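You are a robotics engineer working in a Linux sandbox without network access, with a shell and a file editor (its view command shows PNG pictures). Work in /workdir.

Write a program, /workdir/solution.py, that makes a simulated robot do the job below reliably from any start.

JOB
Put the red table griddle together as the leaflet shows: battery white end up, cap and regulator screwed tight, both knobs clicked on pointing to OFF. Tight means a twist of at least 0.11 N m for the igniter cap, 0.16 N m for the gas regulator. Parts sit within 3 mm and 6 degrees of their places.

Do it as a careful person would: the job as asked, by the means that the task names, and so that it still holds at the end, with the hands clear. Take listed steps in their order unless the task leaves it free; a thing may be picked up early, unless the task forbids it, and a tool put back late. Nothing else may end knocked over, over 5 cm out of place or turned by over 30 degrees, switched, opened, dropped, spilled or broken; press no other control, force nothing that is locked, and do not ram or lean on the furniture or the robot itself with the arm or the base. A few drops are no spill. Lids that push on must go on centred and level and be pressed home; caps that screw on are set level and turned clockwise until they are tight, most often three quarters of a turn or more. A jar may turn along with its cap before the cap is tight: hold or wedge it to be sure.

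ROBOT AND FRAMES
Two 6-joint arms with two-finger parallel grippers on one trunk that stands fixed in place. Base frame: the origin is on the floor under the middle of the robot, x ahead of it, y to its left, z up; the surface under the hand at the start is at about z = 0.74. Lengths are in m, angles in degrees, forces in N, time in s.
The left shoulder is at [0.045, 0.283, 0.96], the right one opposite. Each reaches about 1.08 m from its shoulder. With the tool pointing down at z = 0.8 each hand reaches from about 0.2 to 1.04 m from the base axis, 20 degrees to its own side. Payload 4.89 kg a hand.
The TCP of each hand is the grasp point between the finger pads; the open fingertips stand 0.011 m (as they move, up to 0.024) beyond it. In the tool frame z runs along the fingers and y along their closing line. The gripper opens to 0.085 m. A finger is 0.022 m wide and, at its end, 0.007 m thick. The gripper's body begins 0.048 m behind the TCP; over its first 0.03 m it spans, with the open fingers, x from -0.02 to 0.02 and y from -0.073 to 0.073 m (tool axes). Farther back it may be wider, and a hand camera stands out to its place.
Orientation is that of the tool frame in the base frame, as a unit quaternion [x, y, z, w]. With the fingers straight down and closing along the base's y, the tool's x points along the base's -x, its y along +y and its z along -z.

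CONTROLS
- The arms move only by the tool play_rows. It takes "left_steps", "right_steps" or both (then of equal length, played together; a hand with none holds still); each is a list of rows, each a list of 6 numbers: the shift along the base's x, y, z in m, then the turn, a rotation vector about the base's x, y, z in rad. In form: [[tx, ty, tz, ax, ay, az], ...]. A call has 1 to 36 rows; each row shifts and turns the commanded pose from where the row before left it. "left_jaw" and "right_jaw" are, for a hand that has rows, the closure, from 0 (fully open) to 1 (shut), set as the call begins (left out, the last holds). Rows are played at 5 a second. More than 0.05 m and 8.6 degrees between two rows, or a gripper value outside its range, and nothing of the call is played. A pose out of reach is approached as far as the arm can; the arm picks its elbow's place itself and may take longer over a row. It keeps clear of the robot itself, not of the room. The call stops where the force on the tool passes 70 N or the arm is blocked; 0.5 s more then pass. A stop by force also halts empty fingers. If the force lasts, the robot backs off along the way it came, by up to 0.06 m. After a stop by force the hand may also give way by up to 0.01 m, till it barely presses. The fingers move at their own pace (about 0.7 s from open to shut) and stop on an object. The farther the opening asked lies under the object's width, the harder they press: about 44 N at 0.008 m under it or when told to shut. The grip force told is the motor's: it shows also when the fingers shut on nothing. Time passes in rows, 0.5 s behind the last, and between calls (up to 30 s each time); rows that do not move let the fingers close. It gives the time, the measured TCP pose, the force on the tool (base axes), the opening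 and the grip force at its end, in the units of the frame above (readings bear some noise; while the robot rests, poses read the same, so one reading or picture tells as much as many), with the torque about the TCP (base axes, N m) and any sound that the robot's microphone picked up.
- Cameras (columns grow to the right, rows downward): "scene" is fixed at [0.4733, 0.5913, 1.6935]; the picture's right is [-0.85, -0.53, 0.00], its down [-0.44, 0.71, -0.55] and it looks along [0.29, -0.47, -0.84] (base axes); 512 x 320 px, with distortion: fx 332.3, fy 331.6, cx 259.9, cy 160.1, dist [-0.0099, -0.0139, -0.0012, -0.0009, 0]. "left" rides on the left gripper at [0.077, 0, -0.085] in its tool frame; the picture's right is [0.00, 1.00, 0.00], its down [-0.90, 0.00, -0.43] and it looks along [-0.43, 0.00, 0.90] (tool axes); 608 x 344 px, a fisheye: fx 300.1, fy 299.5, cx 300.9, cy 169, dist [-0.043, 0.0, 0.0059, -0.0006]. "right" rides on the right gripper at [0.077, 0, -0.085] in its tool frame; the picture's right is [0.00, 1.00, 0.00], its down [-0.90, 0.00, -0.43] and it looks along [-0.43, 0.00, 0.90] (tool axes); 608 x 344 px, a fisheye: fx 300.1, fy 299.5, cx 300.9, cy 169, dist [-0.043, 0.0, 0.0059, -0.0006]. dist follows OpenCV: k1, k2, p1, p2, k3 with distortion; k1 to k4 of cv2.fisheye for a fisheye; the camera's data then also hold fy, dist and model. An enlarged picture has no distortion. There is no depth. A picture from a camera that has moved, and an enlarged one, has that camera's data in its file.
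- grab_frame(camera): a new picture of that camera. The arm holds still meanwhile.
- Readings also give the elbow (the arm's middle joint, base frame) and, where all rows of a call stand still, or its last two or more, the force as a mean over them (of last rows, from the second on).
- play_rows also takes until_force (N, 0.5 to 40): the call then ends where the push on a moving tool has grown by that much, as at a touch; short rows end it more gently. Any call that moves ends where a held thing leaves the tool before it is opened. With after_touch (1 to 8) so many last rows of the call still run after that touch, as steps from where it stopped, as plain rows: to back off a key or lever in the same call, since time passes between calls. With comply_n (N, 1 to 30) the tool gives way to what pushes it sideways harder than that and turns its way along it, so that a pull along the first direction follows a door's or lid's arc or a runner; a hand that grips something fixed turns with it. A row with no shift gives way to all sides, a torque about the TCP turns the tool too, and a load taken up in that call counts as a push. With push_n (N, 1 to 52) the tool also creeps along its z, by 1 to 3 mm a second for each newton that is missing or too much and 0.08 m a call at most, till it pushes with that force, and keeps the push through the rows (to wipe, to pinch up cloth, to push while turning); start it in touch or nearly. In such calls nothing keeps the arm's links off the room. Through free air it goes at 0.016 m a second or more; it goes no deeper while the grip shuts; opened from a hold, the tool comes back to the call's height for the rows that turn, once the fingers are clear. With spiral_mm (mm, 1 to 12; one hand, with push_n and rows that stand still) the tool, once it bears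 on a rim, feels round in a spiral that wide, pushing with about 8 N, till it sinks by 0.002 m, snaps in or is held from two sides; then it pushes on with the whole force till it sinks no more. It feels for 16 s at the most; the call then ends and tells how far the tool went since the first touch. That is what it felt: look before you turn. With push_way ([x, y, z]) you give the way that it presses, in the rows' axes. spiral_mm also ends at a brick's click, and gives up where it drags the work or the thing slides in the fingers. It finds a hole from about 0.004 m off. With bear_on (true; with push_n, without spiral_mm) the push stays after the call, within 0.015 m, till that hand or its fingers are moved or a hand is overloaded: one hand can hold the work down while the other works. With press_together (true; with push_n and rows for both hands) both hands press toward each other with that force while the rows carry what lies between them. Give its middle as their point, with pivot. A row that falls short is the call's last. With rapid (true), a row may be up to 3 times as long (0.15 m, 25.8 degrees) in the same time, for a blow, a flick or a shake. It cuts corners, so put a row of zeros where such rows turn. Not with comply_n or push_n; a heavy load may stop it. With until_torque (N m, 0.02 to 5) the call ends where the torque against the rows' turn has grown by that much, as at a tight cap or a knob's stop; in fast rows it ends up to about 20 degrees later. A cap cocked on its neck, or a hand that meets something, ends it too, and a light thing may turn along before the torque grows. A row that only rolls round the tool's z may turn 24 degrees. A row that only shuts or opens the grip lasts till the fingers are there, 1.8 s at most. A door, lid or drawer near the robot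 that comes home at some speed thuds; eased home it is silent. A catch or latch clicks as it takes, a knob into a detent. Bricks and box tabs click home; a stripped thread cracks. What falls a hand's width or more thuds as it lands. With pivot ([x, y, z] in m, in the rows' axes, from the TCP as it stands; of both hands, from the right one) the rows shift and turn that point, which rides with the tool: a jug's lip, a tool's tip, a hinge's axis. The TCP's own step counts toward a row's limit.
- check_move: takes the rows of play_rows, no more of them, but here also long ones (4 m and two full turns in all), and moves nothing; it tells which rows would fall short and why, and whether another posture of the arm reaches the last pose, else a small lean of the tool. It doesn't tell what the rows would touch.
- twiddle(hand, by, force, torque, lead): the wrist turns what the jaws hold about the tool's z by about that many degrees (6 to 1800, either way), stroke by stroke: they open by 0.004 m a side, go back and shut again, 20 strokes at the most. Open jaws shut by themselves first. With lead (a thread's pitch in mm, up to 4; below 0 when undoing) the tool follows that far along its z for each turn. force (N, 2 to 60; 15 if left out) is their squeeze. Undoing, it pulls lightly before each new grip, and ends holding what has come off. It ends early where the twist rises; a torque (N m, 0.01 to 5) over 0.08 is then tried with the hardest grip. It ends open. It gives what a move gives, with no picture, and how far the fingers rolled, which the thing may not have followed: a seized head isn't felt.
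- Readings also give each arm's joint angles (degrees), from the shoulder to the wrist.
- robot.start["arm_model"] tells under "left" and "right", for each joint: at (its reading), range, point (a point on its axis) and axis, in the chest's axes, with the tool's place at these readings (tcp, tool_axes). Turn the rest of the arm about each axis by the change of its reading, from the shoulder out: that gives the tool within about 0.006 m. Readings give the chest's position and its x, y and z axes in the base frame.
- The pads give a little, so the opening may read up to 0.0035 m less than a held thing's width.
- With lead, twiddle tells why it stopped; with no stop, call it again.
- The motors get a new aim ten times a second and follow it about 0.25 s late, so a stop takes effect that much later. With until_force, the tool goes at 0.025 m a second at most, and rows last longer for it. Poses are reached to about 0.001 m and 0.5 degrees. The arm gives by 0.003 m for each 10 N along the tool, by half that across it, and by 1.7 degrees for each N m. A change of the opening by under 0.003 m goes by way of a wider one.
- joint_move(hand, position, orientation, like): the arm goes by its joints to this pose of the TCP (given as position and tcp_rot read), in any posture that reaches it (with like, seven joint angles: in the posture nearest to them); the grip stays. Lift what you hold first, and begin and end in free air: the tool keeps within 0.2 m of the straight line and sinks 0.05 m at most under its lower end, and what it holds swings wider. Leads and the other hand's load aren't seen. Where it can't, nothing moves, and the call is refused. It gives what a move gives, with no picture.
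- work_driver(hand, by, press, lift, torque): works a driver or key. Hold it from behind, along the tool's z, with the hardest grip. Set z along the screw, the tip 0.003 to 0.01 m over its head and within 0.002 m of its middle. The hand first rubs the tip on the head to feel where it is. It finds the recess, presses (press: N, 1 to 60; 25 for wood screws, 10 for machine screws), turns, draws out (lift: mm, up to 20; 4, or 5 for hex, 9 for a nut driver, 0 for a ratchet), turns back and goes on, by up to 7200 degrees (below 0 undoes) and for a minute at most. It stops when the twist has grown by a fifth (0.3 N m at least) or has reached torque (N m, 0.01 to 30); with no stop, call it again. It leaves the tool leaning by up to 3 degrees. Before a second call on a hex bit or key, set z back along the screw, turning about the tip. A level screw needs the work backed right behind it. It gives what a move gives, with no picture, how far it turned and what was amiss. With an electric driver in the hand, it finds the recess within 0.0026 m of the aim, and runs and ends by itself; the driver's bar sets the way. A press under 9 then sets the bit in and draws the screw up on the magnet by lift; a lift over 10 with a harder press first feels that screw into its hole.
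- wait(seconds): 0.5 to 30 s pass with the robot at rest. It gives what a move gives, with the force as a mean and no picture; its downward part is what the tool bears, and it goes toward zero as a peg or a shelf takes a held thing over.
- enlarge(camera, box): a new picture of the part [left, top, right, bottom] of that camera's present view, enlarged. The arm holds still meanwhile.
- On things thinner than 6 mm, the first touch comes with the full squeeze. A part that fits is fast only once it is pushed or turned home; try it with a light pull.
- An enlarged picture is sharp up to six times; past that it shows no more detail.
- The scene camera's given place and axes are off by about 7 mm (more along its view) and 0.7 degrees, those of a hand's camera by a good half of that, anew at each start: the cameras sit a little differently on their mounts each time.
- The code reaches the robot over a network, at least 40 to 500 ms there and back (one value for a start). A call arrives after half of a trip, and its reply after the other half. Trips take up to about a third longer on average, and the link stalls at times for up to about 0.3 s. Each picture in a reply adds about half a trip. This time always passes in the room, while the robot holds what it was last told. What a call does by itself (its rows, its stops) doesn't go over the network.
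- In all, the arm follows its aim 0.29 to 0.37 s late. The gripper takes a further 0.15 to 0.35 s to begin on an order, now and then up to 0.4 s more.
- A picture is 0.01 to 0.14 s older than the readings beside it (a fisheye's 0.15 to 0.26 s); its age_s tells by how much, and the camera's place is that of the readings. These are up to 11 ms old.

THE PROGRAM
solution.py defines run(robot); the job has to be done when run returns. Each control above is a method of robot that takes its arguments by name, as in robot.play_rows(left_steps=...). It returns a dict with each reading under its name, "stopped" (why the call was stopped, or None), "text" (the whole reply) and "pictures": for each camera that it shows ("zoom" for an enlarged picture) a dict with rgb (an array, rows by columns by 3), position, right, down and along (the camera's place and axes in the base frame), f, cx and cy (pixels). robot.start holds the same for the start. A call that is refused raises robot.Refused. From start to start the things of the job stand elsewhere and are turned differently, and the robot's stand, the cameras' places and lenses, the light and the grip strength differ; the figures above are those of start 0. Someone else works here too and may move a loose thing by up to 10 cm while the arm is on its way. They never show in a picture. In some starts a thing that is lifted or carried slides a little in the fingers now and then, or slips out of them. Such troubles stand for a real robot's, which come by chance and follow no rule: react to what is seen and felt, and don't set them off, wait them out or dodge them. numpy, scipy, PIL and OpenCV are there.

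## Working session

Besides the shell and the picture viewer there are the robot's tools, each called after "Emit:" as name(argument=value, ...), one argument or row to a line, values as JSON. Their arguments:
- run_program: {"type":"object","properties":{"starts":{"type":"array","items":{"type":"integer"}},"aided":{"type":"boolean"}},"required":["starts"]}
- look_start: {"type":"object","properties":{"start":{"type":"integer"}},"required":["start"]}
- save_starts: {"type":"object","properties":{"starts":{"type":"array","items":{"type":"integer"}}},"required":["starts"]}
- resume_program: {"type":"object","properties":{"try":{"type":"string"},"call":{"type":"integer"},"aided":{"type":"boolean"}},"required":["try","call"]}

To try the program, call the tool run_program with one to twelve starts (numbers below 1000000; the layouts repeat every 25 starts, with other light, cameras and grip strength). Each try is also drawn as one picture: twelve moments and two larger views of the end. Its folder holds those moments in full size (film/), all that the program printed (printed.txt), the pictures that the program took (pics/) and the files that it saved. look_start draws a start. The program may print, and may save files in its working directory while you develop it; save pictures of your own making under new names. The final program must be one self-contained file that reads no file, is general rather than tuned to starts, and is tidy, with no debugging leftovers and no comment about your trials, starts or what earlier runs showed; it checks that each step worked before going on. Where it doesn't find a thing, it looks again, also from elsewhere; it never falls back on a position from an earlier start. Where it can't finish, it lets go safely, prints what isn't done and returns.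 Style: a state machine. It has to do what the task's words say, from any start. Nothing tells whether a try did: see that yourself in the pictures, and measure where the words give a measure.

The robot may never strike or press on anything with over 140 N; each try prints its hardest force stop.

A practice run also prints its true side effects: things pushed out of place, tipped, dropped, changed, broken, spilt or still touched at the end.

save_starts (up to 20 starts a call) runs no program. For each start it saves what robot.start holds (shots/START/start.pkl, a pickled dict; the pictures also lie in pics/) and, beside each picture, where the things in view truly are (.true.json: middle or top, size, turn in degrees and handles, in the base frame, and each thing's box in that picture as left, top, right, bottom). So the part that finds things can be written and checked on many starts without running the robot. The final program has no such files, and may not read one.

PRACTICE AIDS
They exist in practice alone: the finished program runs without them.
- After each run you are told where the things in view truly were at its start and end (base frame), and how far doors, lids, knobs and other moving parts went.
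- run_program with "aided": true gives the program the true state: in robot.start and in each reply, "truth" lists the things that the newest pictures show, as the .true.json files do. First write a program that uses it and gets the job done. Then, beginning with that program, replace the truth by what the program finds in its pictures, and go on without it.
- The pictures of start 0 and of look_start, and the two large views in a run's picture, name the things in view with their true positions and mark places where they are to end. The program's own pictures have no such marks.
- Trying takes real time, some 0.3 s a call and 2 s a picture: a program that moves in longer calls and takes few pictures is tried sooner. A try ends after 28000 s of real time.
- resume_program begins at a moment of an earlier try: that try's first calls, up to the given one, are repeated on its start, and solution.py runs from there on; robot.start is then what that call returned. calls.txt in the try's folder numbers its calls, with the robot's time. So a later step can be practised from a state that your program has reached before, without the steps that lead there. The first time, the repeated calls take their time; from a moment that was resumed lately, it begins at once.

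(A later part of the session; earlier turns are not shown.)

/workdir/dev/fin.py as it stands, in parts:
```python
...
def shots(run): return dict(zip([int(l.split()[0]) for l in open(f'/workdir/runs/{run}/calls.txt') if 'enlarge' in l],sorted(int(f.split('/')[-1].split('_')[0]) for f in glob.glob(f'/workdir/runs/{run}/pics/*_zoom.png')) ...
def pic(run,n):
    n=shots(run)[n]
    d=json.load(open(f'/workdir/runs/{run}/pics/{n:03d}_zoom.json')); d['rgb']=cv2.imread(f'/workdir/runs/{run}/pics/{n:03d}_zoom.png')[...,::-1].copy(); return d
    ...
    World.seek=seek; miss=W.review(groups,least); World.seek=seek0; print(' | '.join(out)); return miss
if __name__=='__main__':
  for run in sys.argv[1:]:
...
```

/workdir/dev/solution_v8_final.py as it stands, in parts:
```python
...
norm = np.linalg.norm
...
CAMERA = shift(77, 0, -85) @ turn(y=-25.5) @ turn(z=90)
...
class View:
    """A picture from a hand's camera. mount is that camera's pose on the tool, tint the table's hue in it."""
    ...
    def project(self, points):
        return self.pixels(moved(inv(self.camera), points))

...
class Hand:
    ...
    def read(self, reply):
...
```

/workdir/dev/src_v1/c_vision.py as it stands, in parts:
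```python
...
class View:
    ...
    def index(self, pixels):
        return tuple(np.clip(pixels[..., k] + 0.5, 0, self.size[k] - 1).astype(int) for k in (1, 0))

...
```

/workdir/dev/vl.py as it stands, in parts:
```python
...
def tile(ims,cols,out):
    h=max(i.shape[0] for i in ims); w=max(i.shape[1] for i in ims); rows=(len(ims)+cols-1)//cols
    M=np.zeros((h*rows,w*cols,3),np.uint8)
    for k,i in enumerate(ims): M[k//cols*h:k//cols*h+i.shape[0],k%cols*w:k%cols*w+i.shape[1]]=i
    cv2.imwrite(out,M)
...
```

```bash
cd /workdir && sed -n 1693,2318p solution.py
```

```text
class Job:
    """The state machine. Each state is a method that returns the next state or raises Trouble."""

    def __init__(self, robot):
        self.robot, self.world, self.sounds = robot, World(), []
        self.hands = {side: Hand(robot, side, self.sounds) for side in ('left', 'right')}
        self.hand = self.hands['right']
        self.helper = None      # the other hand, while it holds the part too
        self.part = None        # what is to be gripped
        self.sled = None        # what is to be slid along the table by that grip, if anything
        self.way = None         # how far that is to slide
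        self.plan = None
        self.taken_from = None  # where the part lay
        self.focus = None       # where to look first after a trouble
        self.search = Search()
        self.looks = self.tries = self.troubles = 0

    def run(self, state=State.CALIBRATE):
        while state is not State.DONE:
            try:
                state = getattr(self, state.name.lower())()
            except Exception as trouble:    # whatever it was, the hands let go safely and look anew
                print(f'{state.name}: {trouble}')
                self.troubles += 1
                state = State.DONE if state is State.PARK else State.PARK if self.troubles > 20 else State.RECOVER
        left = [part.kind.name for part in self.world.parts if not part.done]
        print('Not done: ' + ', '.join(left) if left else 'The griddle is put together.')

    # ---- moving about

    def use(self, hand):
        """Clears the other hand away."""
        if hand is not self.hand:
            self.travel(self.hand.home)
            self.hand = hand

    def travel(self, target, opening=None):
        """Takes the hand, with what it holds, over all that is in the way."""
        hand, held = self.hand, self.world.riders(self.hand)
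        start = hand.pose
        points = np.vstack([hand_shape(round(width)).hull for width in (hand.opening, opening or hand.opening)]
                           + [moved(part.local, part.shape.hull) for part in held])
        points = np.vstack([points @ between(start, target, share)[:3, :3].T for share in (0, 0.33, 0.67, 1)])
        hang = -points[:, 2].min()
        radius = norm(points[points[:, 2] < 55 - hang, :2], axis=1).max()
        top = self.world.top_along(start[:3, 3], target[:3, 3], radius + 15, *held)
        height = hang + (top + 12 if held else max(top + 20, TABLE_TOP + 80))
        path = [hand.drawn_in(raised(pose, height - pose[2, 3])) for pose in (start, target) if pose[2, 3] < height - 3]
        if not held or target[2, 3] >= height - 3:
            path.append(target)
        hand.go(*path, step=25 if held else 45, opening=opening)

    def back_off(self):
        """Opens the fingers a little and rises clear of the table's things."""
        hand = self.hand
        hand.set_jaws(hand.opening + 10)
        hand.go(hand.drawn_in(withdrawn(hand.pose, max(25, TABLE_TOP + 130 - hand.pose[2, 3]))), step=15)

    def dismiss(self):
        """The helping hand, if there is one, lets go and clears away."""
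        if self.helper:
            hand, self.hand, self.helper = self.hand, self.helper, None
            hand.partner = self.hand.partner = None
            try:
                self.back_off()
                self.travel(self.hand.home)
            finally:
                self.hand = hand

    def feel_hold(self):
        if not self.hand.holds(self.plan.pick.hold.width):
            raise Trouble(f'the {self.part.kind.name} is not in the fingers as it should be')

    # ---- finding things

    def calibrate(self):
        for hand in self.hands.values():
            hand.set_jaws(51)
            for offset in (0, 60, 120):
                mount = camera_mount(hand.picture(NEAR_BOX), hand.opening)
                if mount is not None:
                    hand.mount = mount
                    break
                hand.go(shift(80 + offset, -160 * hand.sign) @ hand.home)
            else:
                print(f'The {hand.side} camera does not make out its fingers.')
                return State.PARK
        return State.SURVEY

    def survey(self):
        """Looks over the whole table, from other places in each round."""
        search = self.search
        for side, x, y, yaw in SURVEY_ROUNDS[search.rounds]:
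            self.use(self.hands[side])
            self.travel(shift(x, y, TABLE_TOP + 270) @ turn(z=yaw) @ DOWN, 85)
            search.views.setdefault(side, []).append(self.hand.look())
            self.world.add_table(search.views[side][-1])
        search.rounds += 1
        return self.take_stock(search.views.values(), 0.83 - 0.07 * search.rounds)

    def gaze_at(self, point):
        """Views of a place on the table from up to three sides."""
        point, twist = np.r_[point[:2], TABLE_TOP], (0, 25, -25)[(self.troubles + len(self.search.gazed)) % 3]
        yaws = np.array([100, 0, -100]) * (1 if heading(self.hand.pose) > 0 else -1) + twist
        poses = {hand: [pose for yaw in yaws if (pose := hand.leaning(point, yaw, GAZE, range(0, 31, 5))) is not None]
                 for hand in self.hands.values()}
        self.use(max(poses, key=lambda hand: (len(poses[hand]),
                                              hand.sign * (point[1] - 40) + 200 * (hand is self.hand))))
        self.search.gazed.append(point)
        views = []
        for pose in poses[self.hand]:
            self.travel(pose, 85)
            views.append(self.hand.look())
        return views

    def look_around(self):
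        """Looks closely where something has gone wrong, or where a missing thing may be."""
        views = self.gaze_at(self.focus)
        return self.take_stock([views] if views else [], self.search.least)

    def take_stock(self, groups, least):
        """Takes what the views show. While a thing is missing, close looks at leads take turns with surveys."""
        world, search = self.world, self.search
        missing = world.review(groups, least)
        if not missing:
            if not world.surveyed:
                world.note_clutter(search.views['left'] + search.views['right'])
            return State.CHOOSE
        search.leads += [(merit, moved(pose, thing.shape.centre))
                         for thing, (merit, pose) in missing.items() if merit > 0.4]
        leads = [lead for lead in search.leads if not search.covers(lead[1])]
        if not leads or len(search.gazed) > 2 + 2 * search.rounds:
            if search.rounds < len(SURVEY_ROUNDS):
                return State.SURVEY
            if search.least == FAINT or not search.leads:
                print('Not found: ' + ', '.join(thing.kind.name for thing in missing))
                return State.PARK
            search.least, leads = FAINT, search.leads
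            self.troubles += 6
        self.focus = best_of(leads)[1]
        return State.LOOK_AROUND

    def refind(self, thing, views):
        """Measures a thing anew, after the one that it rides on."""
        base = thing.base
        if base:
            self.refind(base, views)
        merit, pose = self.world.confirm(thing, views, RIDING if base else RESTING)
        if not credible(merit, pose, thing.pose):
            self.focus = thing.centre
            if base:
                thing.put(None)
            raise Trouble(f'the {thing.kind.name} is not where it was')
        pose = pointed(thing.kind, pose, views)
        if base is None:
            self.world.place(thing, pose)
        elif not thing.kind.sheet:      # a sheet that leans in its slot is set upright by the pads
            thing.put(pose, base)

    # ---- deciding

    def pull_needed(self, sled, parts, place):
        """How far a thing has to come along its own axis till the parts' places on it are handy."""
        hands = [self.hands['left' if part.pose[1, 3] > 40 else 'right'] for part in parts]
        for pull in range(0, 130, 5):
            if all(handy(hand, part.kind, sled.pose @ shift(-pull) @ place(part)) for hand, part in zip(hands, parts)):
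                return pull and pull + 5
        return 0

    def free_slide(self, sled, way):
        """As much of the way as a thing can slide without meeting another or the table's edge."""
        free, least = np.zeros(3), min(3, self.world.room(sled, sled.pose) - 0.5)
        for share in np.linspace(0, 1, int(norm(way) / 8) + 2)[1:]:
            if self.world.room(sled, shift(*share * way) @ sled.pose) < least:
                break
            free = share * way
        return free

    def slides(self, todo):
        """The slides that are due before the next part, each as (what slides, what is gripped, the way)."""
        body, block, guards = self.world.body, self.world.block, self.world.riders(self.world.block)
        pulls = [self.pull_needed(body, [part], lambda part: shift(10) @ part.seat) for part in todo]
        if pulls[0]:
            yield body, body, -(max(pulls) + 4) * body.pose[:3, 0]
        if todo[0] in guards:
            back = (block.home - block.pose)[:3, 3] * [1, 1, 0]
            if len(guards) == 1 and norm(back) > 25:
                yield block, guards[0], back
            elif len(guards) > 1:
                yield block, guards[-1], -self.pull_needed(block, guards[:1], attrgetter('local')) * block.pose[:3, 0]

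    def choose(self):
        """Takes the next part, or first slides the body or the guard block to where the arms reach it."""
        world = self.world
        for part in world.parts:
            if part.kind.clicks and 'pop' in self.sounds:
                part.done = False
        self.sounds.clear()
        todo = [part for part in world.parts if not part.done]
        if not todo or todo[0].attempts >= 14:
            return State.PARK
        part = todo[0]
        part.attempts += 1
        world.sort_twins(part)
        self.part, self.sled, self.looks, self.tries = part, None, 0, 0
        if not part.kind.clicks and world.sits(part, part.pose):
            part.put(world.seat(part), world.body)
            return State.INSPECT
        if part.base is None and part.fallen and not self.search.covers(part.centre):
            self.focus = part.centre
            return State.LOOK_AROUND
        for sled, handle, whole in self.slides(todo) if part.attempts < 5 else ():
            for way in np.outer((1, 0.75, 0.5), self.free_slide(sled, whole)):
                if norm(way) > 6 and self.slide_plan(handle, way):
                    self.part, self.sled, self.way = handle, sled, way
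                    return State.APPROACH
        return State.OVERVIEW if part.kind.heavy else State.APPROACH

    def body_views(self, ahead):
        """The left hand's views from high over the body, so far ahead of its middle."""
        self.use(self.hands['left'])
        views = []
        for y in (-70, 70):
            self.travel(self.hand.drawn_in(self.world.body.pose @ shift(ahead, y, 240) @ DOWN), 85)
            views.append(self.hand.look())
        return views

    def overview(self):
        """Measures the body, and looks whether its loose parts are in place before the plate covers them."""
        world, views = self.world, self.body_views(0)
        self.refind(world.body, views)
        for part in world.riders(world.body):
            if not part.kind.clicks and not part.kind.lead and world.shown(views, part, part.pose) > 1:
                merit, pose = world.confirm(part, views, RIDING)
                part.done = merit > LIKELY and world.sits(part, pose)
        return State.APPROACH if all(part.done for part in world.parts[:-1]) else State.CHOOSE

    # ---- taking a part

    def planner(self, part, lift=True):
        return Planner(self.world, list(self.hands.values()), part, part.pose, lift)

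    def slide_plan(self, handle, way):
        goals = shift(*way) @ handle.pose @ np.array(handle.kind.same)
        return self.planner(handle, lift=False).move(Purpose.SLIDE, lambda hold: goals, handle.kind.lean)

    def make_room(self):
        """Chooses the shortest slide of the plate or the body after which there is a way to take the part."""
        world, part = self.world, self.part
        sleds = [sled for sled in (world.plate, world.body) if sled.base is None and not sled.fallen
                 and (sled is part or clearance(sled.shape, sled.pose, part.shape, part.pose, 60) < 60)]
        for length, sled, yaw in itertools.product((25, 50, 90), sleds, range(0, 360, 45)):
            way = moved(turn(z=yaw), (length, 0, 0))
            if norm(self.free_slide(sled, way) - way) < 1 and self.slide_plan(sled, way):
                world.push(sled, way)
                helps = self.planner(part).any_way()
                world.push(sled, -way)
                if helps:
                    self.part, self.sled, self.way, self.looks = sled, sled, way, 0
                    return True
        return False

    def hover(self):
        tool = self.plan.pick.tool
        return withdrawn(tool, max(self.part.points()[:, 2].max() + 35, TABLE_TOP + 80) + 26 - tool[2, 3])

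    def look_from_above(self, *heights):
        views = []
        for height in heights:
            self.travel(self.hand.drawn_in(raised(self.hover(), height)), 60)
            views.append(self.hand.look())
        self.looks += 1
        self.refind(self.part, views)

    def approach(self):
        """Hovers over the part and looks at it, until the plan made from that look starts right there."""
        part, self.focus = self.part, self.part.centre
        self.plan = self.slide_plan(part, self.way) if self.sled else self.planner(part).any_way()
        if self.plan is None and not self.sled and self.make_room():
            return State.APPROACH
        if self.plan is None or self.looks > 4:
            if part.base is None and part.fallen:
                part.put(None)
            raise Trouble(f'no way to take the {part.kind.name}')
        self.use(self.plan.pick.hand)
        hover, here = self.hover(), self.hand.pose
        if self.looks and norm((hover - here)[:3, 3]) < 30 and norm(rotvec(hover @ inv(here))) < 35:
            return State.DRAG if self.plan.purpose is Purpose.DRAG else State.GRASP
        self.look_from_above(0)
        return State.APPROACH

    def grasp(self):
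        """Comes down round the part, makes sure that it is still there, and shuts the fingers."""
        hand, part, pick = self.hand, self.part, self.plan.pick
        tool = withdrawn(pick.tool, 3 * pick.hold.flat)
        hand.go(hand.drawn_in(withdrawn(tool, hand.pose[2, 3] - tool[2, 3])), opening=pick.hold.width + pick.spare)
        if not hand.move(tool, step=5, until_force=6) and hand.pose[2, 3] > tool[2, 3] + 3:
            raise Trouble(f'the fingers met something on their way to the {part.kind.name}')
        merit, pose = self.world.confirm(part, [hand.look()], RIDING if part.base else RESTING)
        unseen = merit < (FAINT / 2 if self.sled or part.kind.heavy else FAINT) and part.attempts < 4
< truncated lines 301-318 >
        """While one hand keeps its hold, the other comes over the part's far side."""
        self.helper, self.plan = self.hand, self.plan.then
        self.hand = self.plan.pick.hand
        self.look_from_above(110, 0)
        self.plan.pick.pose = self.part.pose
        return State.GRASP

    def take(self, hand, stance):
        """Notes the part as held. The pads centre it and, unless the other hand has it too, turn it to their faces."""
        off = inv(hand.pose) @ stance.tool
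        if self.helper:
            self.part.put(shift(*-off[1, 3] * hand.pose[:3, 1]) @ stance.pose, hand)
        else:
            self.part.put(hand.pose @ shift(off[0, 3], 0, off[2, 3]) @ inv(stance.hold.tool), hand)

    def slide(self):
        hand, sled, start = self.hand, self.sled, self.hand.pose
        hand.move(shift(*self.way) @ start, step=5, until_force=35)
        self.world.push(sled, (hand.pose - start)[:2, 3])
        self.let_go()
        self.refind(sled, [hand.look()])
        return State.CHOOSE

    def drag(self):
        """Presses the shut fingers on a sheet and draws it along to where it can be taken."""
        hand, part, plan = self.hand, self.part, self.plan
        tool, way = plan.pick.tool, (moved(plan.put.pose, part.shape.centre) - part.centre) * [1, 1, 0]
        hand.go(hand.drawn_in(raised(tool, hand.pose[2, 3] - tool[2, 3])), opening=0)
        hand.move(raised(tool, 8), step=5, until_force=4)
        if not hand.stopped:
            hand.move(raised(tool, -14), step=2, until_force=3)
        hand.bear_down(5, rows_between(hand.pose, shift(*way) @ hand.pose, 4))
        part.put(plan.put.pose)
        self.focus, self.search = part.centre, Search([(FAINT, tool[:3, 3])])
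        self.back_off()
        return State.LOOK_AROUND

    # ---- putting it in its place

    def goal_tool(self):
        """The tool's pose with the part at its goal."""
        goal = self.plan.put.pose
        if self.plan.purpose is Purpose.SEAT:
            seats = self.world.seat(self.part) @ np.array(self.part.kind.same)
            goal = seats[norm(seats - goal, axis=1)[:, :3].sum(1).argmin()]
        return goal @ inv(self.part.local)

    def carry(self):
        over = {Purpose.SEAT: self.part.kind.entry + 15, Purpose.STAGE: 15, Purpose.PASS: 0}
        self.travel(raised(self.goal_tool(), over[self.plan.purpose]))
        self.feel_hold()
        return State.AIM

    def aim(self):
        """Measures how the part sits in the fingers and, in the same picture, where its seat is."""
        hand, part, world, views = self.hand, self.part, self.world, [self.hand.look()]
        if self.helper:     # the plate hides its seat, so the pictures only correct the hands' readings
            self.helper.look()
            return State.SEAT
        if self.plan.purpose is Purpose.SEAT:
            self.refind(world.body, views)
        merit, pose = world.confirm_held(part, views)
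        if merit < FAINT:
            raise Trouble(f'the {part.kind.name} is not made out in the fingers')
        part.put(pointed(part.kind, pose, views), hand)
        if self.plan.purpose is Purpose.PASS:
            return State.HAND_OVER
        shape, tool = hand_shape(self.plan.put.hold.width), raised(self.goal_tool(), part.kind.rest)
        if self.plan.purpose is Purpose.SEAT and world.gap(shape, tool, part) < -2.5:
            raise Trouble(f'the {part.kind.name} has slid too far in the fingers')
        return State.SEAT

    def hand_over(self):
        """The other hand comes from its side and grips the part; only then does this one let go."""
        giver, plan = self.hand, self.plan
        take = replace(plan.then.pick, pose=self.part.pose @ inv(plan.put.pose) @ plan.then.pick.pose)
        taker, ready = take.hand, take.tool @ shift(z=-80)
        taker.go(ready, opening=take.hold.width + take.spare)
        if taker.move(take.tool, step=5, until_force=5):
            taker.settle(take.tool, 1.3)
            taker.set_jaws(0)
        if not taker.holds(take.hold.width):
            taker.set_jaws(take.hold.width + take.spare)
            taker.go(ready, taker.home, step=25)
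            giver.set_jaws(0)
            raise Trouble(f'the {taker.side} hand did not get hold of the {self.part.kind.name}')
        giver.set_jaws(plan.put.hold.width + plan.put.spare)
        self.take(taker, take)
        self.plan, self.taken_from = plan.then, None
        try:
            giver.go(giver.pose @ shift(z=-80), giver.home, step=25)
        finally:
            self.hand = taker
        return State.CARRY

    def seat(self):
        """Lowers the part onto its seat or the table; where it bears too high, it feels round for the way in."""
        hand, kind, goal = self.hand, self.part.kind, self.goal_tool()
        seating = self.plan.purpose is Purpose.SEAT
        entry, rest, slop = (kind.entry, kind.rest, kind.slop) if seating else (2, 0, 6)
        hand.go(raised(goal, max(hand.pose[2, 3] - goal[2, 3], entry + 4)), step=25)
        if hand.move(raised(goal, entry + 3), step=5, until_force=6):
            hand.settle(raised(goal, entry + 3), 0.45 if seating else 3)
            hand.move(raised(goal, rest - (0 if seating and kind is BATTERY else 3)), step=2, until_force=kind.touch)
            self.feel_hold()
            if seating and kind.spiral:
                self.feel_round(goal)
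            elif seating and hand.height_over(goal) > rest + slop:
                hand.bear_down(8, spiral_mm=3)
        self.feel_hold()
        if hand.height_over(goal) > rest + slop and not self.clicked():
            return State.RETRY
        return State.CLICK if seating and kind.clicks else State.RELEASE

    def feel_round(self, goal):
        """Bears lightly in a widening spiral till the part sinks in. A sheet also shifts off an end that bears."""
        hand, part, kind = self.hand, self.part, self.part.kind
        spiral = [(0.15 + i / 42) * (i > 0) * moved(turn(z=30 * i), (1, 0, 0)) * np.r_[kind.spiral, 0]
                  for i in range(37)]
        for ways in np.split(np.diff(moved(turn(z=heading(goal)), spiral), axis=0), 9):
            height, along = hand.height_over(goal), part.pose[:3, 1]
            if height < kind.slop:
                break
            leverage = hand.leverage(self.world.seat(part)[:3, 3] + 21 * UP) @ along
            ways -= 0.22 * np.sign(leverage) * along * (kind.sheet and abs(leverage) > 60)
            hand.bear_down(kind.touch, np.c_[ways / 1000, 0 * ways].tolist() + [STILL] * 2)
            self.feel_hold()
            if hand.height_over(goal) < height - 2:
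                hand.move(raised(hand.pose, -3 - hand.height_over(goal)), step=2, until_force=kind.touch)

    def clicked(self):
        return self.sounds[-1:] == ['snap']

    def click(self):
        """Pushes a little harder each time, till the part is heard to click on; keeps pushing, as a pull loosens it."""
        for push in (8, 12, 16):
            if not self.clicked():
                self.hand.bear_down(push)
        self.hand.move(raised(self.hand.pose, -2.5))
        return State.RELEASE if self.clicked() else State.RETRY

    def retry(self):
        """Lifts a part that has not gone home, to aim anew."""
        hand, kind = self.hand, self.part.kind
        hand.go(raised(hand.pose, max(10, self.goal_tool()[2, 3] + kind.entry + 15 - hand.pose[2, 3])), step=10)
        self.feel_hold()
        self.tries += 1
        if self.tries > 3:
            raise Trouble(f'the {kind.name} does not go home')
        return State.AIM

    def let_go(self):
        """Opens the fingers a little and rises to where the camera sees the part."""
        hand = self.hand
        hand.set_jaws(hand.opening + 10)
        clear = self.part.points()[:, 2].max() + 30 - hand.pose[2, 3]
        hand.go(withdrawn(hand.pose, max(clear, 10)), step=12)
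        hand.go(raised(hand.pose, 28), opening=60)

    def release(self):
        part, world, self.focus = self.part, self.world, self.part.centre
        if self.plan.purpose is Purpose.STAGE:
            world.place(part, self.plan.put.pose)
            self.let_go()
            return State.CHOOSE
        part.put(world.seat(part), world.body)
        if part.kind.lead:
            part.rolled, part.tight = 0.0, False
            return State.SCREW
        self.dismiss()
        self.let_go()
        return State.CHECK

    def straddle(self):
        """Brings the open fingers upright round a part that sits on its thread; gives that stance."""
        part, hold = self.part, self.part.kind.plain_holds[0]
        poses = raised(part.pose, part.kind.rest) @ np.array(ROUND)
        options = [stance for hand in self.hands.values() for stance in stances(hand, hold, poses, lift=False)]
        if not options:
            raise Trouble(f'no hand reaches the {part.kind.name} from above')
        stance = min(options, key=lambda stance: (stance.hand is not self.hand,
                                                  abs(heading(stance.tool) - heading(self.plan.put.tool))))
        hand = stance.hand
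        self.use(hand)
        if norm((stance.tool - hand.pose)[:3, 3]) > 25:
            self.travel(raised(stance.tool, 70), hold.width + 10)
        hand.set_jaws(hold.width + 10)
        hand.go(stance.tool, step=10)
        hand.settle(stance.tool, 0.7)
        return stance

    def screw(self):
        """Screws the part on till it is tight. One that binds early or never is not on its thread."""
        hand, part, kind = self.straddle().hand, self.part, self.part.kind
        for _ in range(3):
            part.rolled += hand.screw(1080, torque=kind.twist, lead=kind.lead)
            binds = 'torque asked for' in hand.text
            part.tight = binds and part.rolled > 540
            if binds or part.rolled > 2500:
                break
        self.let_go()
        return State.CHECK if part.tight else State.UNSCREW

    def unscrew(self):
        """Takes the part off its thread, to set it anew."""
        part, stance = self.part, self.straddle()
        hand, width = stance.hand, stance.hold.width
        part.rolled, part.tight, self.taken_from = 0.0, False, None
        for _ in range(3):
            if not hand.holds(width):
                hand.screw(-900, torque=2 * part.kind.twist, lead=-part.kind.lead)
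        hand.play([[0, 0, 0.002, 0, 0, -0.14]] * 6)     # up, and back from the wrist's end stop
        if not hand.holds(width):
            raise Trouble(f'the {part.kind.name} does not come off its thread')
        hand.set_jaws(0)
        self.take(hand, replace(stance, pose=hand.pose @ inv(stance.hold.tool)))
        return State.RETRY

    def measure(self, views, spread):
        """Where the part is seen near its seat, or None."""
        self.refind(self.world.body, views)
        merit, pose = self.world.confirm(self.part, views, spread)
        return pointed(self.part.kind, pose, views) if merit > LIKELY else None

    def accept(self, pose):
        """Tells whether the part sits in its place. A knob is done only if it was not heard to come loose."""
        part = self.part
        sits = pose is not None and self.world.sits(part, pose)
        part.done = sits and (self.clicked() or not part.kind.clicks)
        if sits and part.kind.clicks:
            self.sounds.clear()
        return sits

    def check(self):
        """Looks whether the part sits in its place; at a sheet, from the side."""
        hand, part = self.hand, self.part
        if part.kind.sheet:
            sides = [about(part.centre + 26 * UP, np.r_[0, 0, 0, lean * part.pose[:3, 1]]) @ hand.pose
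                     for lean in (-25, 25)]
            hand.go(hand.drawn_in(min(sides, key=lambda pose: norm(pose[:3, 3] - hand.shoulder))), opening=85)
        views = self.body_views(-70) if part.kind.heavy else [hand.look()]
        return State.CHOOSE if self.accept(self.measure(views, RIDING)) else State.INSPECT

    def inspect(self):
        """Looks at a doubtful part from three sides."""
        part, self.focus = self.part, self.part.centre
        pose = self.measure(self.gaze_at(part.centre), TUMBLED)
        on_thread = part.kind.lead and pose is not None and misfit(part.kind, pose, part.pose)[0] < 12
        if on_thread and not part.tight:
            return State.SCREW
        if self.accept(pose):
            return State.CHOOSE
        if on_thread:
            return State.UNSCREW
        part.put(pose)
        if part.kind.clicks:
            self.sounds.clear()
        if pose is not None and self.world.possible(part, pose):
            return State.CHOOSE
        raise Trouble(f'the {part.kind.name} does not sit in its place')

    # ---- troubles and the end

    def resting_tool(self, part):
        """The tool's pose with the held part back where it was taken, or else on a free spot; None if there is none."""
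        hand, shape = self.hand, hand_shape(round(self.hand.opening + 10))
        lowered = raised(part.pose, TABLE_TOP - min(part.shape.lowest(part.pose), shape.lowest(hand.pose)))
        spots = [shift(*spot - part.centre[:2]) @ lowered for spot in self.world.free_spots(part)]
        poses = [self.taken_from] + spots * (not part.kind.heavy)
        tools = (pose @ inv(part.local) for pose in poses if pose is not None)
        return next((tool for tool in tools if hand.reaches(tool) and self.world.gap(shape, tool, part) > -2), None)

    def set_down(self):
        """Frees the hands; what they still hold is lowered till it bears."""
        for part in self.world.riders(self.hand):
            self.focus, lost = part.centre, 'left the tool' in self.hand.stopped
            hands = sorted({self.hand, self.helper or self.hand}, key=attrgetter('opening'))
            if lost or hands[0].opening < 1:
                part.put(None)
                if self.helper:
                    self.helper, self.hand = hands
                    self.dismiss()
                    if self.hand.opening > 1:
                        low = raised(self.hand.pose, TABLE_TOP + 45 - self.hand.pose[2, 3])
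                        self.hand.move(low, step=3, until_force=5)
                continue
            hand, tool = self.hand, self.resting_tool(part)
            if tool is not None and norm((tool - hand.pose)[:3, 3]) > 5 and self.troubles < 22:
                self.travel(raised(tool, 25))
            hand.move(raised(hand.pose, TABLE_TOP - 5 - part.shape.lowest(part.pose)), step=3, until_force=7)
            self.focus = part.centre
            part.put(part.pose)
        self.dismiss()
        self.back_off()

    def recover(self):
        self.search = Search([(FAINT, self.plan.pick.tool[:3, 3])] if self.plan else [])
        self.set_down()
        return State.LOOK_AROUND if self.world.surveyed else State.SURVEY

    def park(self):
        self.set_down()
        self.travel(self.hand.home)
        return State.DONE


def run(robot):
    Job(robot).run()
```

```bash
cd /workdir && cat > dev/t35.py <<'EOF'
import numpy as np
# body; burner x2; short x2; long; cup; plate; knob x2; cap; regulator  (x,y mm, yaw)
D={
500:"794 74 -87;804 135 -87;810 15 -87;798 221 3;814 -70 4;899 115 -87;929 -21 -87;818 76 -87;676 25 -86;671 111 -87;668 178 0;680 -42 0",
501:"791 90 -92;804 149 -92;802 30 -92;807 236 -2;798 -56 -2;899 121 -91;917 -15 -92;814 89 -92;671 137 -92;668 51 -92;673 204 0;666 -16 0",
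502:"796 83 -89;807 144 -89;809 24 -88;805 229 1;812 -61 1;904 121 -89;929 -16 -89;820 84 -89;674 123 -88;677 37 -88;673 190 0;678 -30 0",
503:"785 100 -87;795 162 -87;801 42 -87;790 247 3;806 -45 3;891 140 -87;919 6 -87;808 101 -87;667 51 -87;662 137 -87;659 204 0;671 -16 0",
504:"779 79 -87;787 139 -86;794 19 -87;782 223 -177;799 -67 -177;883 120 93;914 -16 -87;802 79 -87;660 29 -87;655 115 -87;652 182 0;664 -38 0",
505:"799 93 -91;810 31 -91;812 152 -91;812 239 -1;808 -54 -1;906 125 89;926 -10 -91;821 93 -91;677 52 -91;678 138 -91;680 205 0;676 -15 0",
506:"791 76 -89;804 16 -89;802 137 -89;800 222 1;806 -70 1;899 113 -89;923 -24 -89;814 77 -89;670 117 -88;671 31 -90;668 184 0;673 -36 0",
507:"788 93 -91;801 153 -91;801 33 -91;803 239 -1;799 -51 -1;897 128 -91;917 -10 -91;812 93 -91;668 138 -91;667 52 -91;669 205 0;666 -15 0",
508:"776 81 -96;793 139 -96;781 20 -96;803 225 -6;772 -65 -6;887 105 -96;896 -34 -95;799 78 -96;651 51 -96;660 137 -96;667 203 0;644 -15 0",
509:"766 135 -93;781 194 -93;777 75 -92;785 281 -3;771 -11 -3;876 166 -93;892 27 -93;791 135 -93;648 184 -93;644 98 -92;650 250 0;641 31 0",
510:"780 93 -97;800 150 -97;783 32 -97;809 235 -7;774 -52 -7;890 115 -97;896 -24 -97;802 90 -97;665 150 -97;655 65 -97;673 217 0;646 -2 0",
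511:"792 82 -91;806 142 -91;802 23 -91;806 228 -1;801 -64 -1;900 115 -91;918 -22 -91;814 83 -91;670 42 -91;672 128 -92;673 195 0;668 -25 0"}
names='burner burner short short long cup plate knob knob cap reg'.split()
R={}
for s,t in D.items():
    a=np.array([list(map(float,p.split())) for p in t.split(';')]); th=np.radians(a[0,2]+90)
    p=(a[1:,:2]-a[0,:2])@np.array([[np.cos(th),-np.sin(th)],[np.sin(th),np.cos(th)]])-[12,0]
    for i in (0,2,7):
        if p[i,1]<p[i+1,1]: p[[i,i+1]]=p[[i+1,i]]
    R[s]=(p,(a[1:10,2]-a[0,2]+45)%90-45)
seat=np.array([[0,60],[0,-60],[0,145.5],[0,-145.5],[95.5,35],[117.5,-101.5],[11,0],[-133,42.5],[-133,-42.5],[-133,110],[-133,-110]])
for s,(p,y) in R.items():
    e=np.linalg.norm(p-seat,axis=1); print(s,'worst %.1f mm (%s), worst turn %.0f deg'%(e.max(),names[e.argmax()],abs(y).max()))
EOF
python3 dev/t35.py; echo; cat dev/t33.py; echo ----; cat dev/t34.py; echo ----; cat runs/038_start509/pics/*_zoom.json | head -c 600; ls runs/038_start509/pics | head
```

```text
500 worst 1.3 mm (plate), worst turn 1 deg
501 worst 1.5 mm (short), worst turn 1 deg
502 worst 1.9 mm (short), worst turn 1 deg
503 worst 1.9 mm (burner), worst turn 0 deg
504 worst 2.4 mm (short), worst turn 1 deg
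505 worst 1.8 mm (burner), worst turn 0 deg
506 worst 1.1 mm (long), worst turn 1 deg
507 worst 2.3 mm (short), worst turn 0 deg
508 worst 1.9 mm (cup), worst turn 1 deg
509 worst 2.4 mm (plate), worst turn 1 deg
510 worst 1.6 mm (burner), worst turn 0 deg
511 worst 1.7 mm (cup), worst turn 1 deg

from fin import *
# body x y yaw; then x y yaw of: burner, burner, short, short, long, cup, plate, knob, knob; x y of cap, regulator
E={12:"781 85 -89 791 145 -89 794 25 -89 790 231 -179 795 -60 -179 888 121 90 912 -16 -90 802 85 -89 660 40 -90 659 126 -90 658 193 661 -27",
13:"804 75 -86 812 136 -86 821 17 -86 806 221 4 827 -70 4 909 117 -86 940 -17 -85 827 77 -86 686 24 -86 680 109 -87 676 176 691 -43",
14:"795 82 -91 806 22 -91 808 142 -91 809 227 -1 805 -64 -1 904 116 -91 923 -22 -91 818 82 -91 675 127 -91 674 41 -91 676 194 673 -26",
15:"790 80 -92 805 140 -92 801 20 -91 806 225 -2 799 -66 -2 898 112 -92 916 -25 -92 813 80 -91 668 41 -91 670 127 -91 672 194 666 -26",
16:"794 88 -87 803 148 -87 808 29 -87 797 234 3 813 -56 3 900 129 -87 930 -8 -87 816 89 -87 671 124 -87 675 38 -87 667 191 679 -29",
17:"781 81 -83 786 142 -83 800 23 -83 774 227 7 811 -61 7 882 130 -83 923 -4 -83 803 85 -83 656 109 -83 666 24 -82 647 176 675 -43",
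18:"789 87 -91 803 148 -91 800 28 -91 803 232 -1 798 -59 -1 897 120 -91 916 -17 -91 811 87 -91 669 133 -90 667 47 -92 671 200 666 -20",
19:"786 102 -97 804 160 -97 790 42 -97 814 246 -7 780 -44 -6 897 124 -97 902 -14 -97 809 99 -97 661 73 -96 671 159 -98 678 225 653 7",
20:"785 82 -93 800 141 -93 793 22 -93 805 227 -3 789 -65 -3 895 111 -93 907 -28 -93 807 81 -93 661 46 -94 666 131 -93 670 198 658 -21",
21:"786 88 -95 792 27 -95 804 146 -95 811 233 175 785 -58 175 897 113 85 905 -25 -95 808 87 -95 662 55 -95 669 141 -95 675 208 656 -12",
22:"790 96 -86 798 158 -86 805 38 -86 792 243 4 813 -49 4 894 139 -86 925 4 -86 813 98 -86 666 131 -85 672 45 -86 662 198 677 -22",
23:"772 95 -89 782 155 -89 785 36 -89 780 241 1 787 -51 1 879 132 -89 903 -4 -89 795 95 -89 650 135 -88 652 49 -89 649 202 654 -18",
24:"790 77 -90 801 136 -90 802 17 -89 800 222 0 803 -69 1 898 113 90 921 -24 -89 813 77 -89 669 33 -89 669 119 -89 668 186 670 -34"}
seats=np.array([(0,60),(0,-60),(0,145.7),(0,-145.7),(95.7,35),(118,-102.1),(11,0),(-133,43),(-133,-43),(-133,110),(-133,-110)])
ims=[]
for s,t in E.items():
    a=np.array(t.split(),float); B=shift(*a[:2],740)@turn(z=a[2]+90)@shift(12); P=np.vstack([a[3:30].reshape(-1,3)[:,:2],a[30:].reshape(-1,2)])
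    L=moved(inv(B),np.c_[P,0*P[:,0]])[:,:2]; off=norm(L[:,None]-seats,axis=2).min(1)
    d=a[5:30:3]-a[2]-[0,0,90,90,0,0,0,0,0]; per=np.array([360,360,180,180,180,180,360,360,360]); d=(d+per/2)%per-per/2
    print(s,'worst offset',off.max().round(1),'mm, turn',np.abs(d).max())
    run=('036' if s<15 else '037')+f'_start{s}'; first=next(int(l.split()[0]) for l in open(f'/workdir/runs/{run}/calls.txt') if 'twiddle' in l)
    n=[n for n in shots(run) if n<first and pic(run,n)['position'][1]>.1][-2]; v=View(pic(run,n),CAMERA); u=v.project(np.r_[P[9],800]).astype(int)
    im=cv2.resize(cv2.getRectSubPix(pic(run,n)['rgb'],(260,260),tuple(map(float,u)))[::-1,::-1,::-1],(210,210)); cv2.putText(im,f'{s} #{n}',(4,16),0,.55,(0,255,255),2); ims.append(im)
tile(ims,7,'/workdir/pics/battery.png')
----
from fin import *
src=open('t33.py').read(); exec(src[src.index('E={'):src.index('ims=[]')])
out=[]
for s,t in E.items():
    a=np.array(t.split(),float); P=np.vstack([a[3:30].reshape(-1,3)[:,:2],a[30:].reshape(-1,2)]); best=None
    for dx,dy,da in grid(steps(.5,.25),steps(.5,.25),steps(.5,.1)):
        B=shift(a[0]+dx,a[1]+dy,740)@turn(z=a[2]+90+da)@shift(12); off=norm(moved(inv(B),np.c_[P,0*P[:,0]])[:,None,:2]-seats,axis=2).min(1)
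        if best is None or (off**2).sum()<best[0]: best=((off**2).sum(),off.max())
    out.append((s,round(float(best[1]),1)))
print(out)
run='036_start14'; print([(n,np.round(pic(run,n)['position'],2).tolist()) for n in list(shots(run))[7:20]])
S=list(shots(run))
ims=[]
for run,ns in (('037_start15',(95,104)),('037_start17',(55,58,65)),('037_start19',(267,)),('036_start14',S[7:13])):
    for n in ns:
        im=cv2.resize(np.clip(pic(run,n)['rgb'][::-1,::-1,::-1]*1.3,0,255).astype(np.uint8),(360,360)); cv2.putText(im,f'{run[-2:]} #{n}',(4,16),0,.55,(0,255,255),2); ims.append(im)
tile(ims,4,'/workdir/pics/incidents.png')
----
{"position": [0.5786, 0.3274, 1.1731], "right": [0.0009, 1.0, 0.0012], "down": [0.9021, -0.0013, 0.4316], "along": [0.4316, 0.0007, -0.9021], "f": 645.1, "cx": 303.5, "cy": 145.7, "age_s": 0.255}{"position": [0.5081, -0.2491, 1.1754], "right": [0.0013, 1.0, 0.0018], "down": [0.9024, -0.002, 0.431], "along": [0.431, 0.0011, -0.9024], "f": 645.1, "cx": 303.5, "cy": 145.7, "age_s": 0.192}{"position": [0.7621, -0.2416, 1.0957], "right": [0.0011, 1.0, 0.0013], "down": [0.903, -0.0016, 0.4296], "along": [0.4296, 0.0007, -0.903], "f": 395.2, "cx": 303.6, "cy": 296.4, "age_s": 0.209}{"position": [0.62000_left.json
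000_left.png
000_right.json
000_right.png
000_scene.json
000_scene.png
002_zoom.json
002_zoom.png
004_zoom.json
004_zoom.png
```

View /workdir/runs/038_start509/film.png

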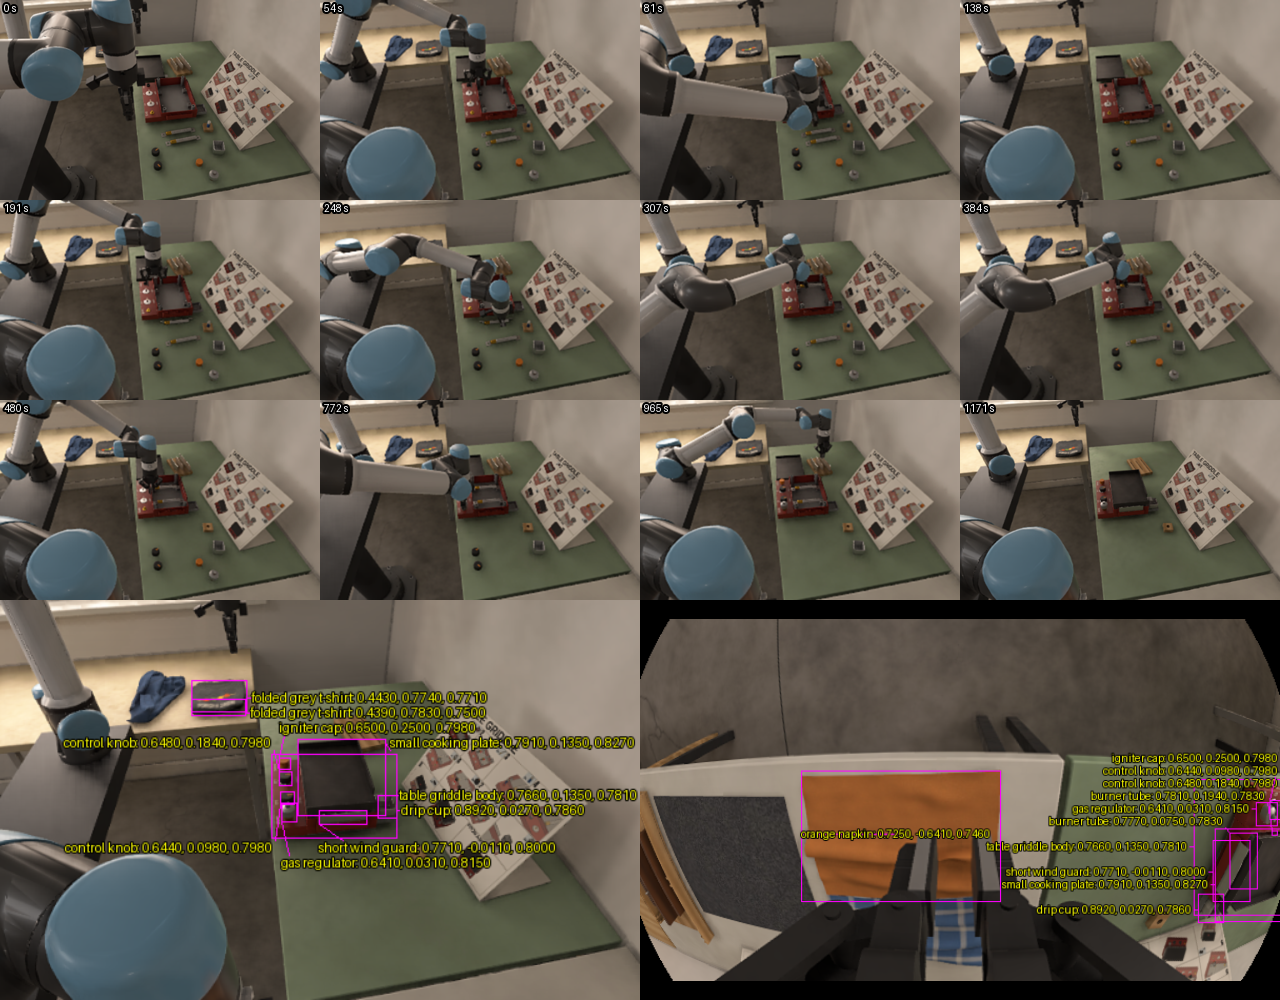

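```bash
cd /workdir/dev && cat > t36.py <<'EOF'
from fin import *
src=open('t35.py').read(); exec(src[src.index('D={'):src.index('names=')])
ims=[]
for s,t in D.items():
    a=np.array([list(map(float,p.split())) for p in t.split(';')]); run=f'038_start{s}'
    first=next(int(l.split()[0]) for l in open(f'/workdir/runs/{run}/calls.txt') if 'twiddle' in l)
    ns=[n for n in shots(run) if n<first and pic(run,n)['position'][1]>.1]
    for n in ns[-3:-1]:
        v=View(pic(run,n),CAMERA); u=v.project(np.r_[a[10,:2],800]).astype(int)
        im=cv2.resize(cv2.getRectSubPix(pic(run,n)['rgb'],(260,260),tuple(map(float,u)))[::-1,::-1,::-1],(200,200)); cv2.putText(im,f'{s} #{n}',(4,16),0,.55,(0,255,255),2); ims.append(im)
tile(ims,6,'/workdir/pics/battery2.png')
EOF
python3 t36.py; cd ..; for s in 502 503 504 506 507 508 509 510 511; do echo == $s; grep -vE ' s (play_rows|enlarge)$' runs/038_start$s/calls.txt | cut -c1-110; done | head -70
```

```text
== 502
107 308.9 s twiddle
108 332.2 s twiddle
129 431.1 s twiddle
130 479.4 s twiddle
== 503
115 317.6 s twiddle
116 341.7 s twiddle
139 445.3 s twiddle
140 493.9 s twiddle
== 504
82 262.4 s twiddle
83 286.8 s twiddle
103 396.5 s twiddle
104 452.5 s twiddle
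== 506
124 387.9 s twiddle
125 413.4 s twiddle
179 634.8 s twiddle
180 684.1 s twiddle
== 507
100 280.7 s twiddle
101 305.6 s twiddle
125 414.7 s twiddle
126 472.0 s twiddle
== 508
84 253.6 s twiddle
85 277.6 s twiddle
104 381.6 s twiddle
105 429.4 s twiddle
== 509
214 592.2 s twiddle
215 616.6 s twiddle
235 722.5 s twiddle
236 772.5 s twiddle
== 510
103 292.6 s twiddle
104 316.7 s twiddle
129 423.1 s twiddle
130 472.7 s twiddle
== 511
133 380.3 s twiddle
134 405.0 s twiddle
156 505.9 s twiddle
157 564.6 s twiddle
```

View /workdir/pics/battery2.png

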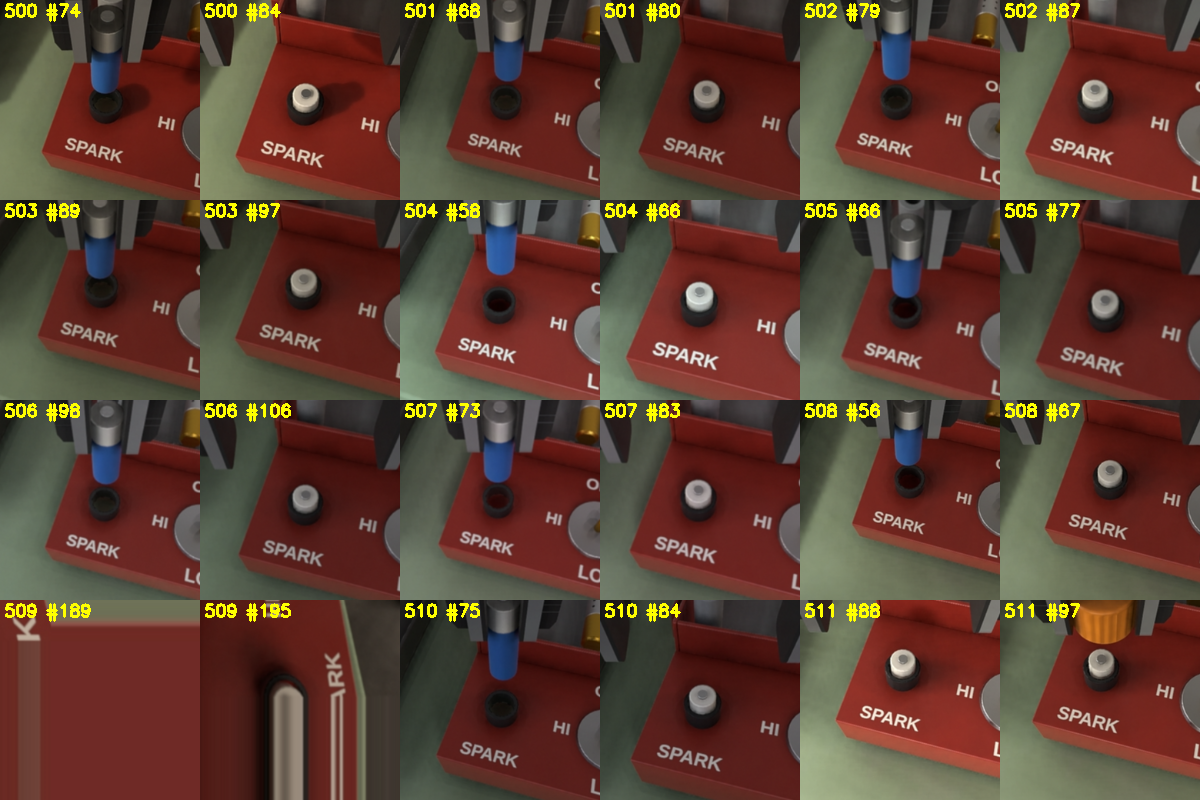

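```bash
cd /workdir/dev && cat > t37.py <<'EOF'
from fin import *
def sheet(spec,out,cols=10,size=150):
    ims=[]
    for s,a,b in spec:
        run=f'038_start{s}'
        for n in shots(run):
            if a<=n<=b:
                im=cv2.resize(np.clip(pic(run,n)['rgb'][::-1,::-1,::-1]*1.3,0,255).astype(np.uint8),(size,size),interpolation=cv2.INTER_AREA); cv2.putText(im,f'{s} #{n}',(3,13),0,.42,(0,255,255),1); ims.append(im)
    tile(ims,cols,out); print(out,len(ims))
if __name__=='__main__':
    sheet([(509,26,214)],'/workdir/pics/s509.png',8,180)
    sheet([(506,20,400)],'/workdir/pics/s506.png',12,130)
    sheet([(508,104,400)],'/workdir/pics/s508.png',11,140)
EOF
python3 t37.py
```

```text
/workdir/pics/s509.png 46
/workdir/pics/s506.png 89
/workdir/pics/s508.png 61
```

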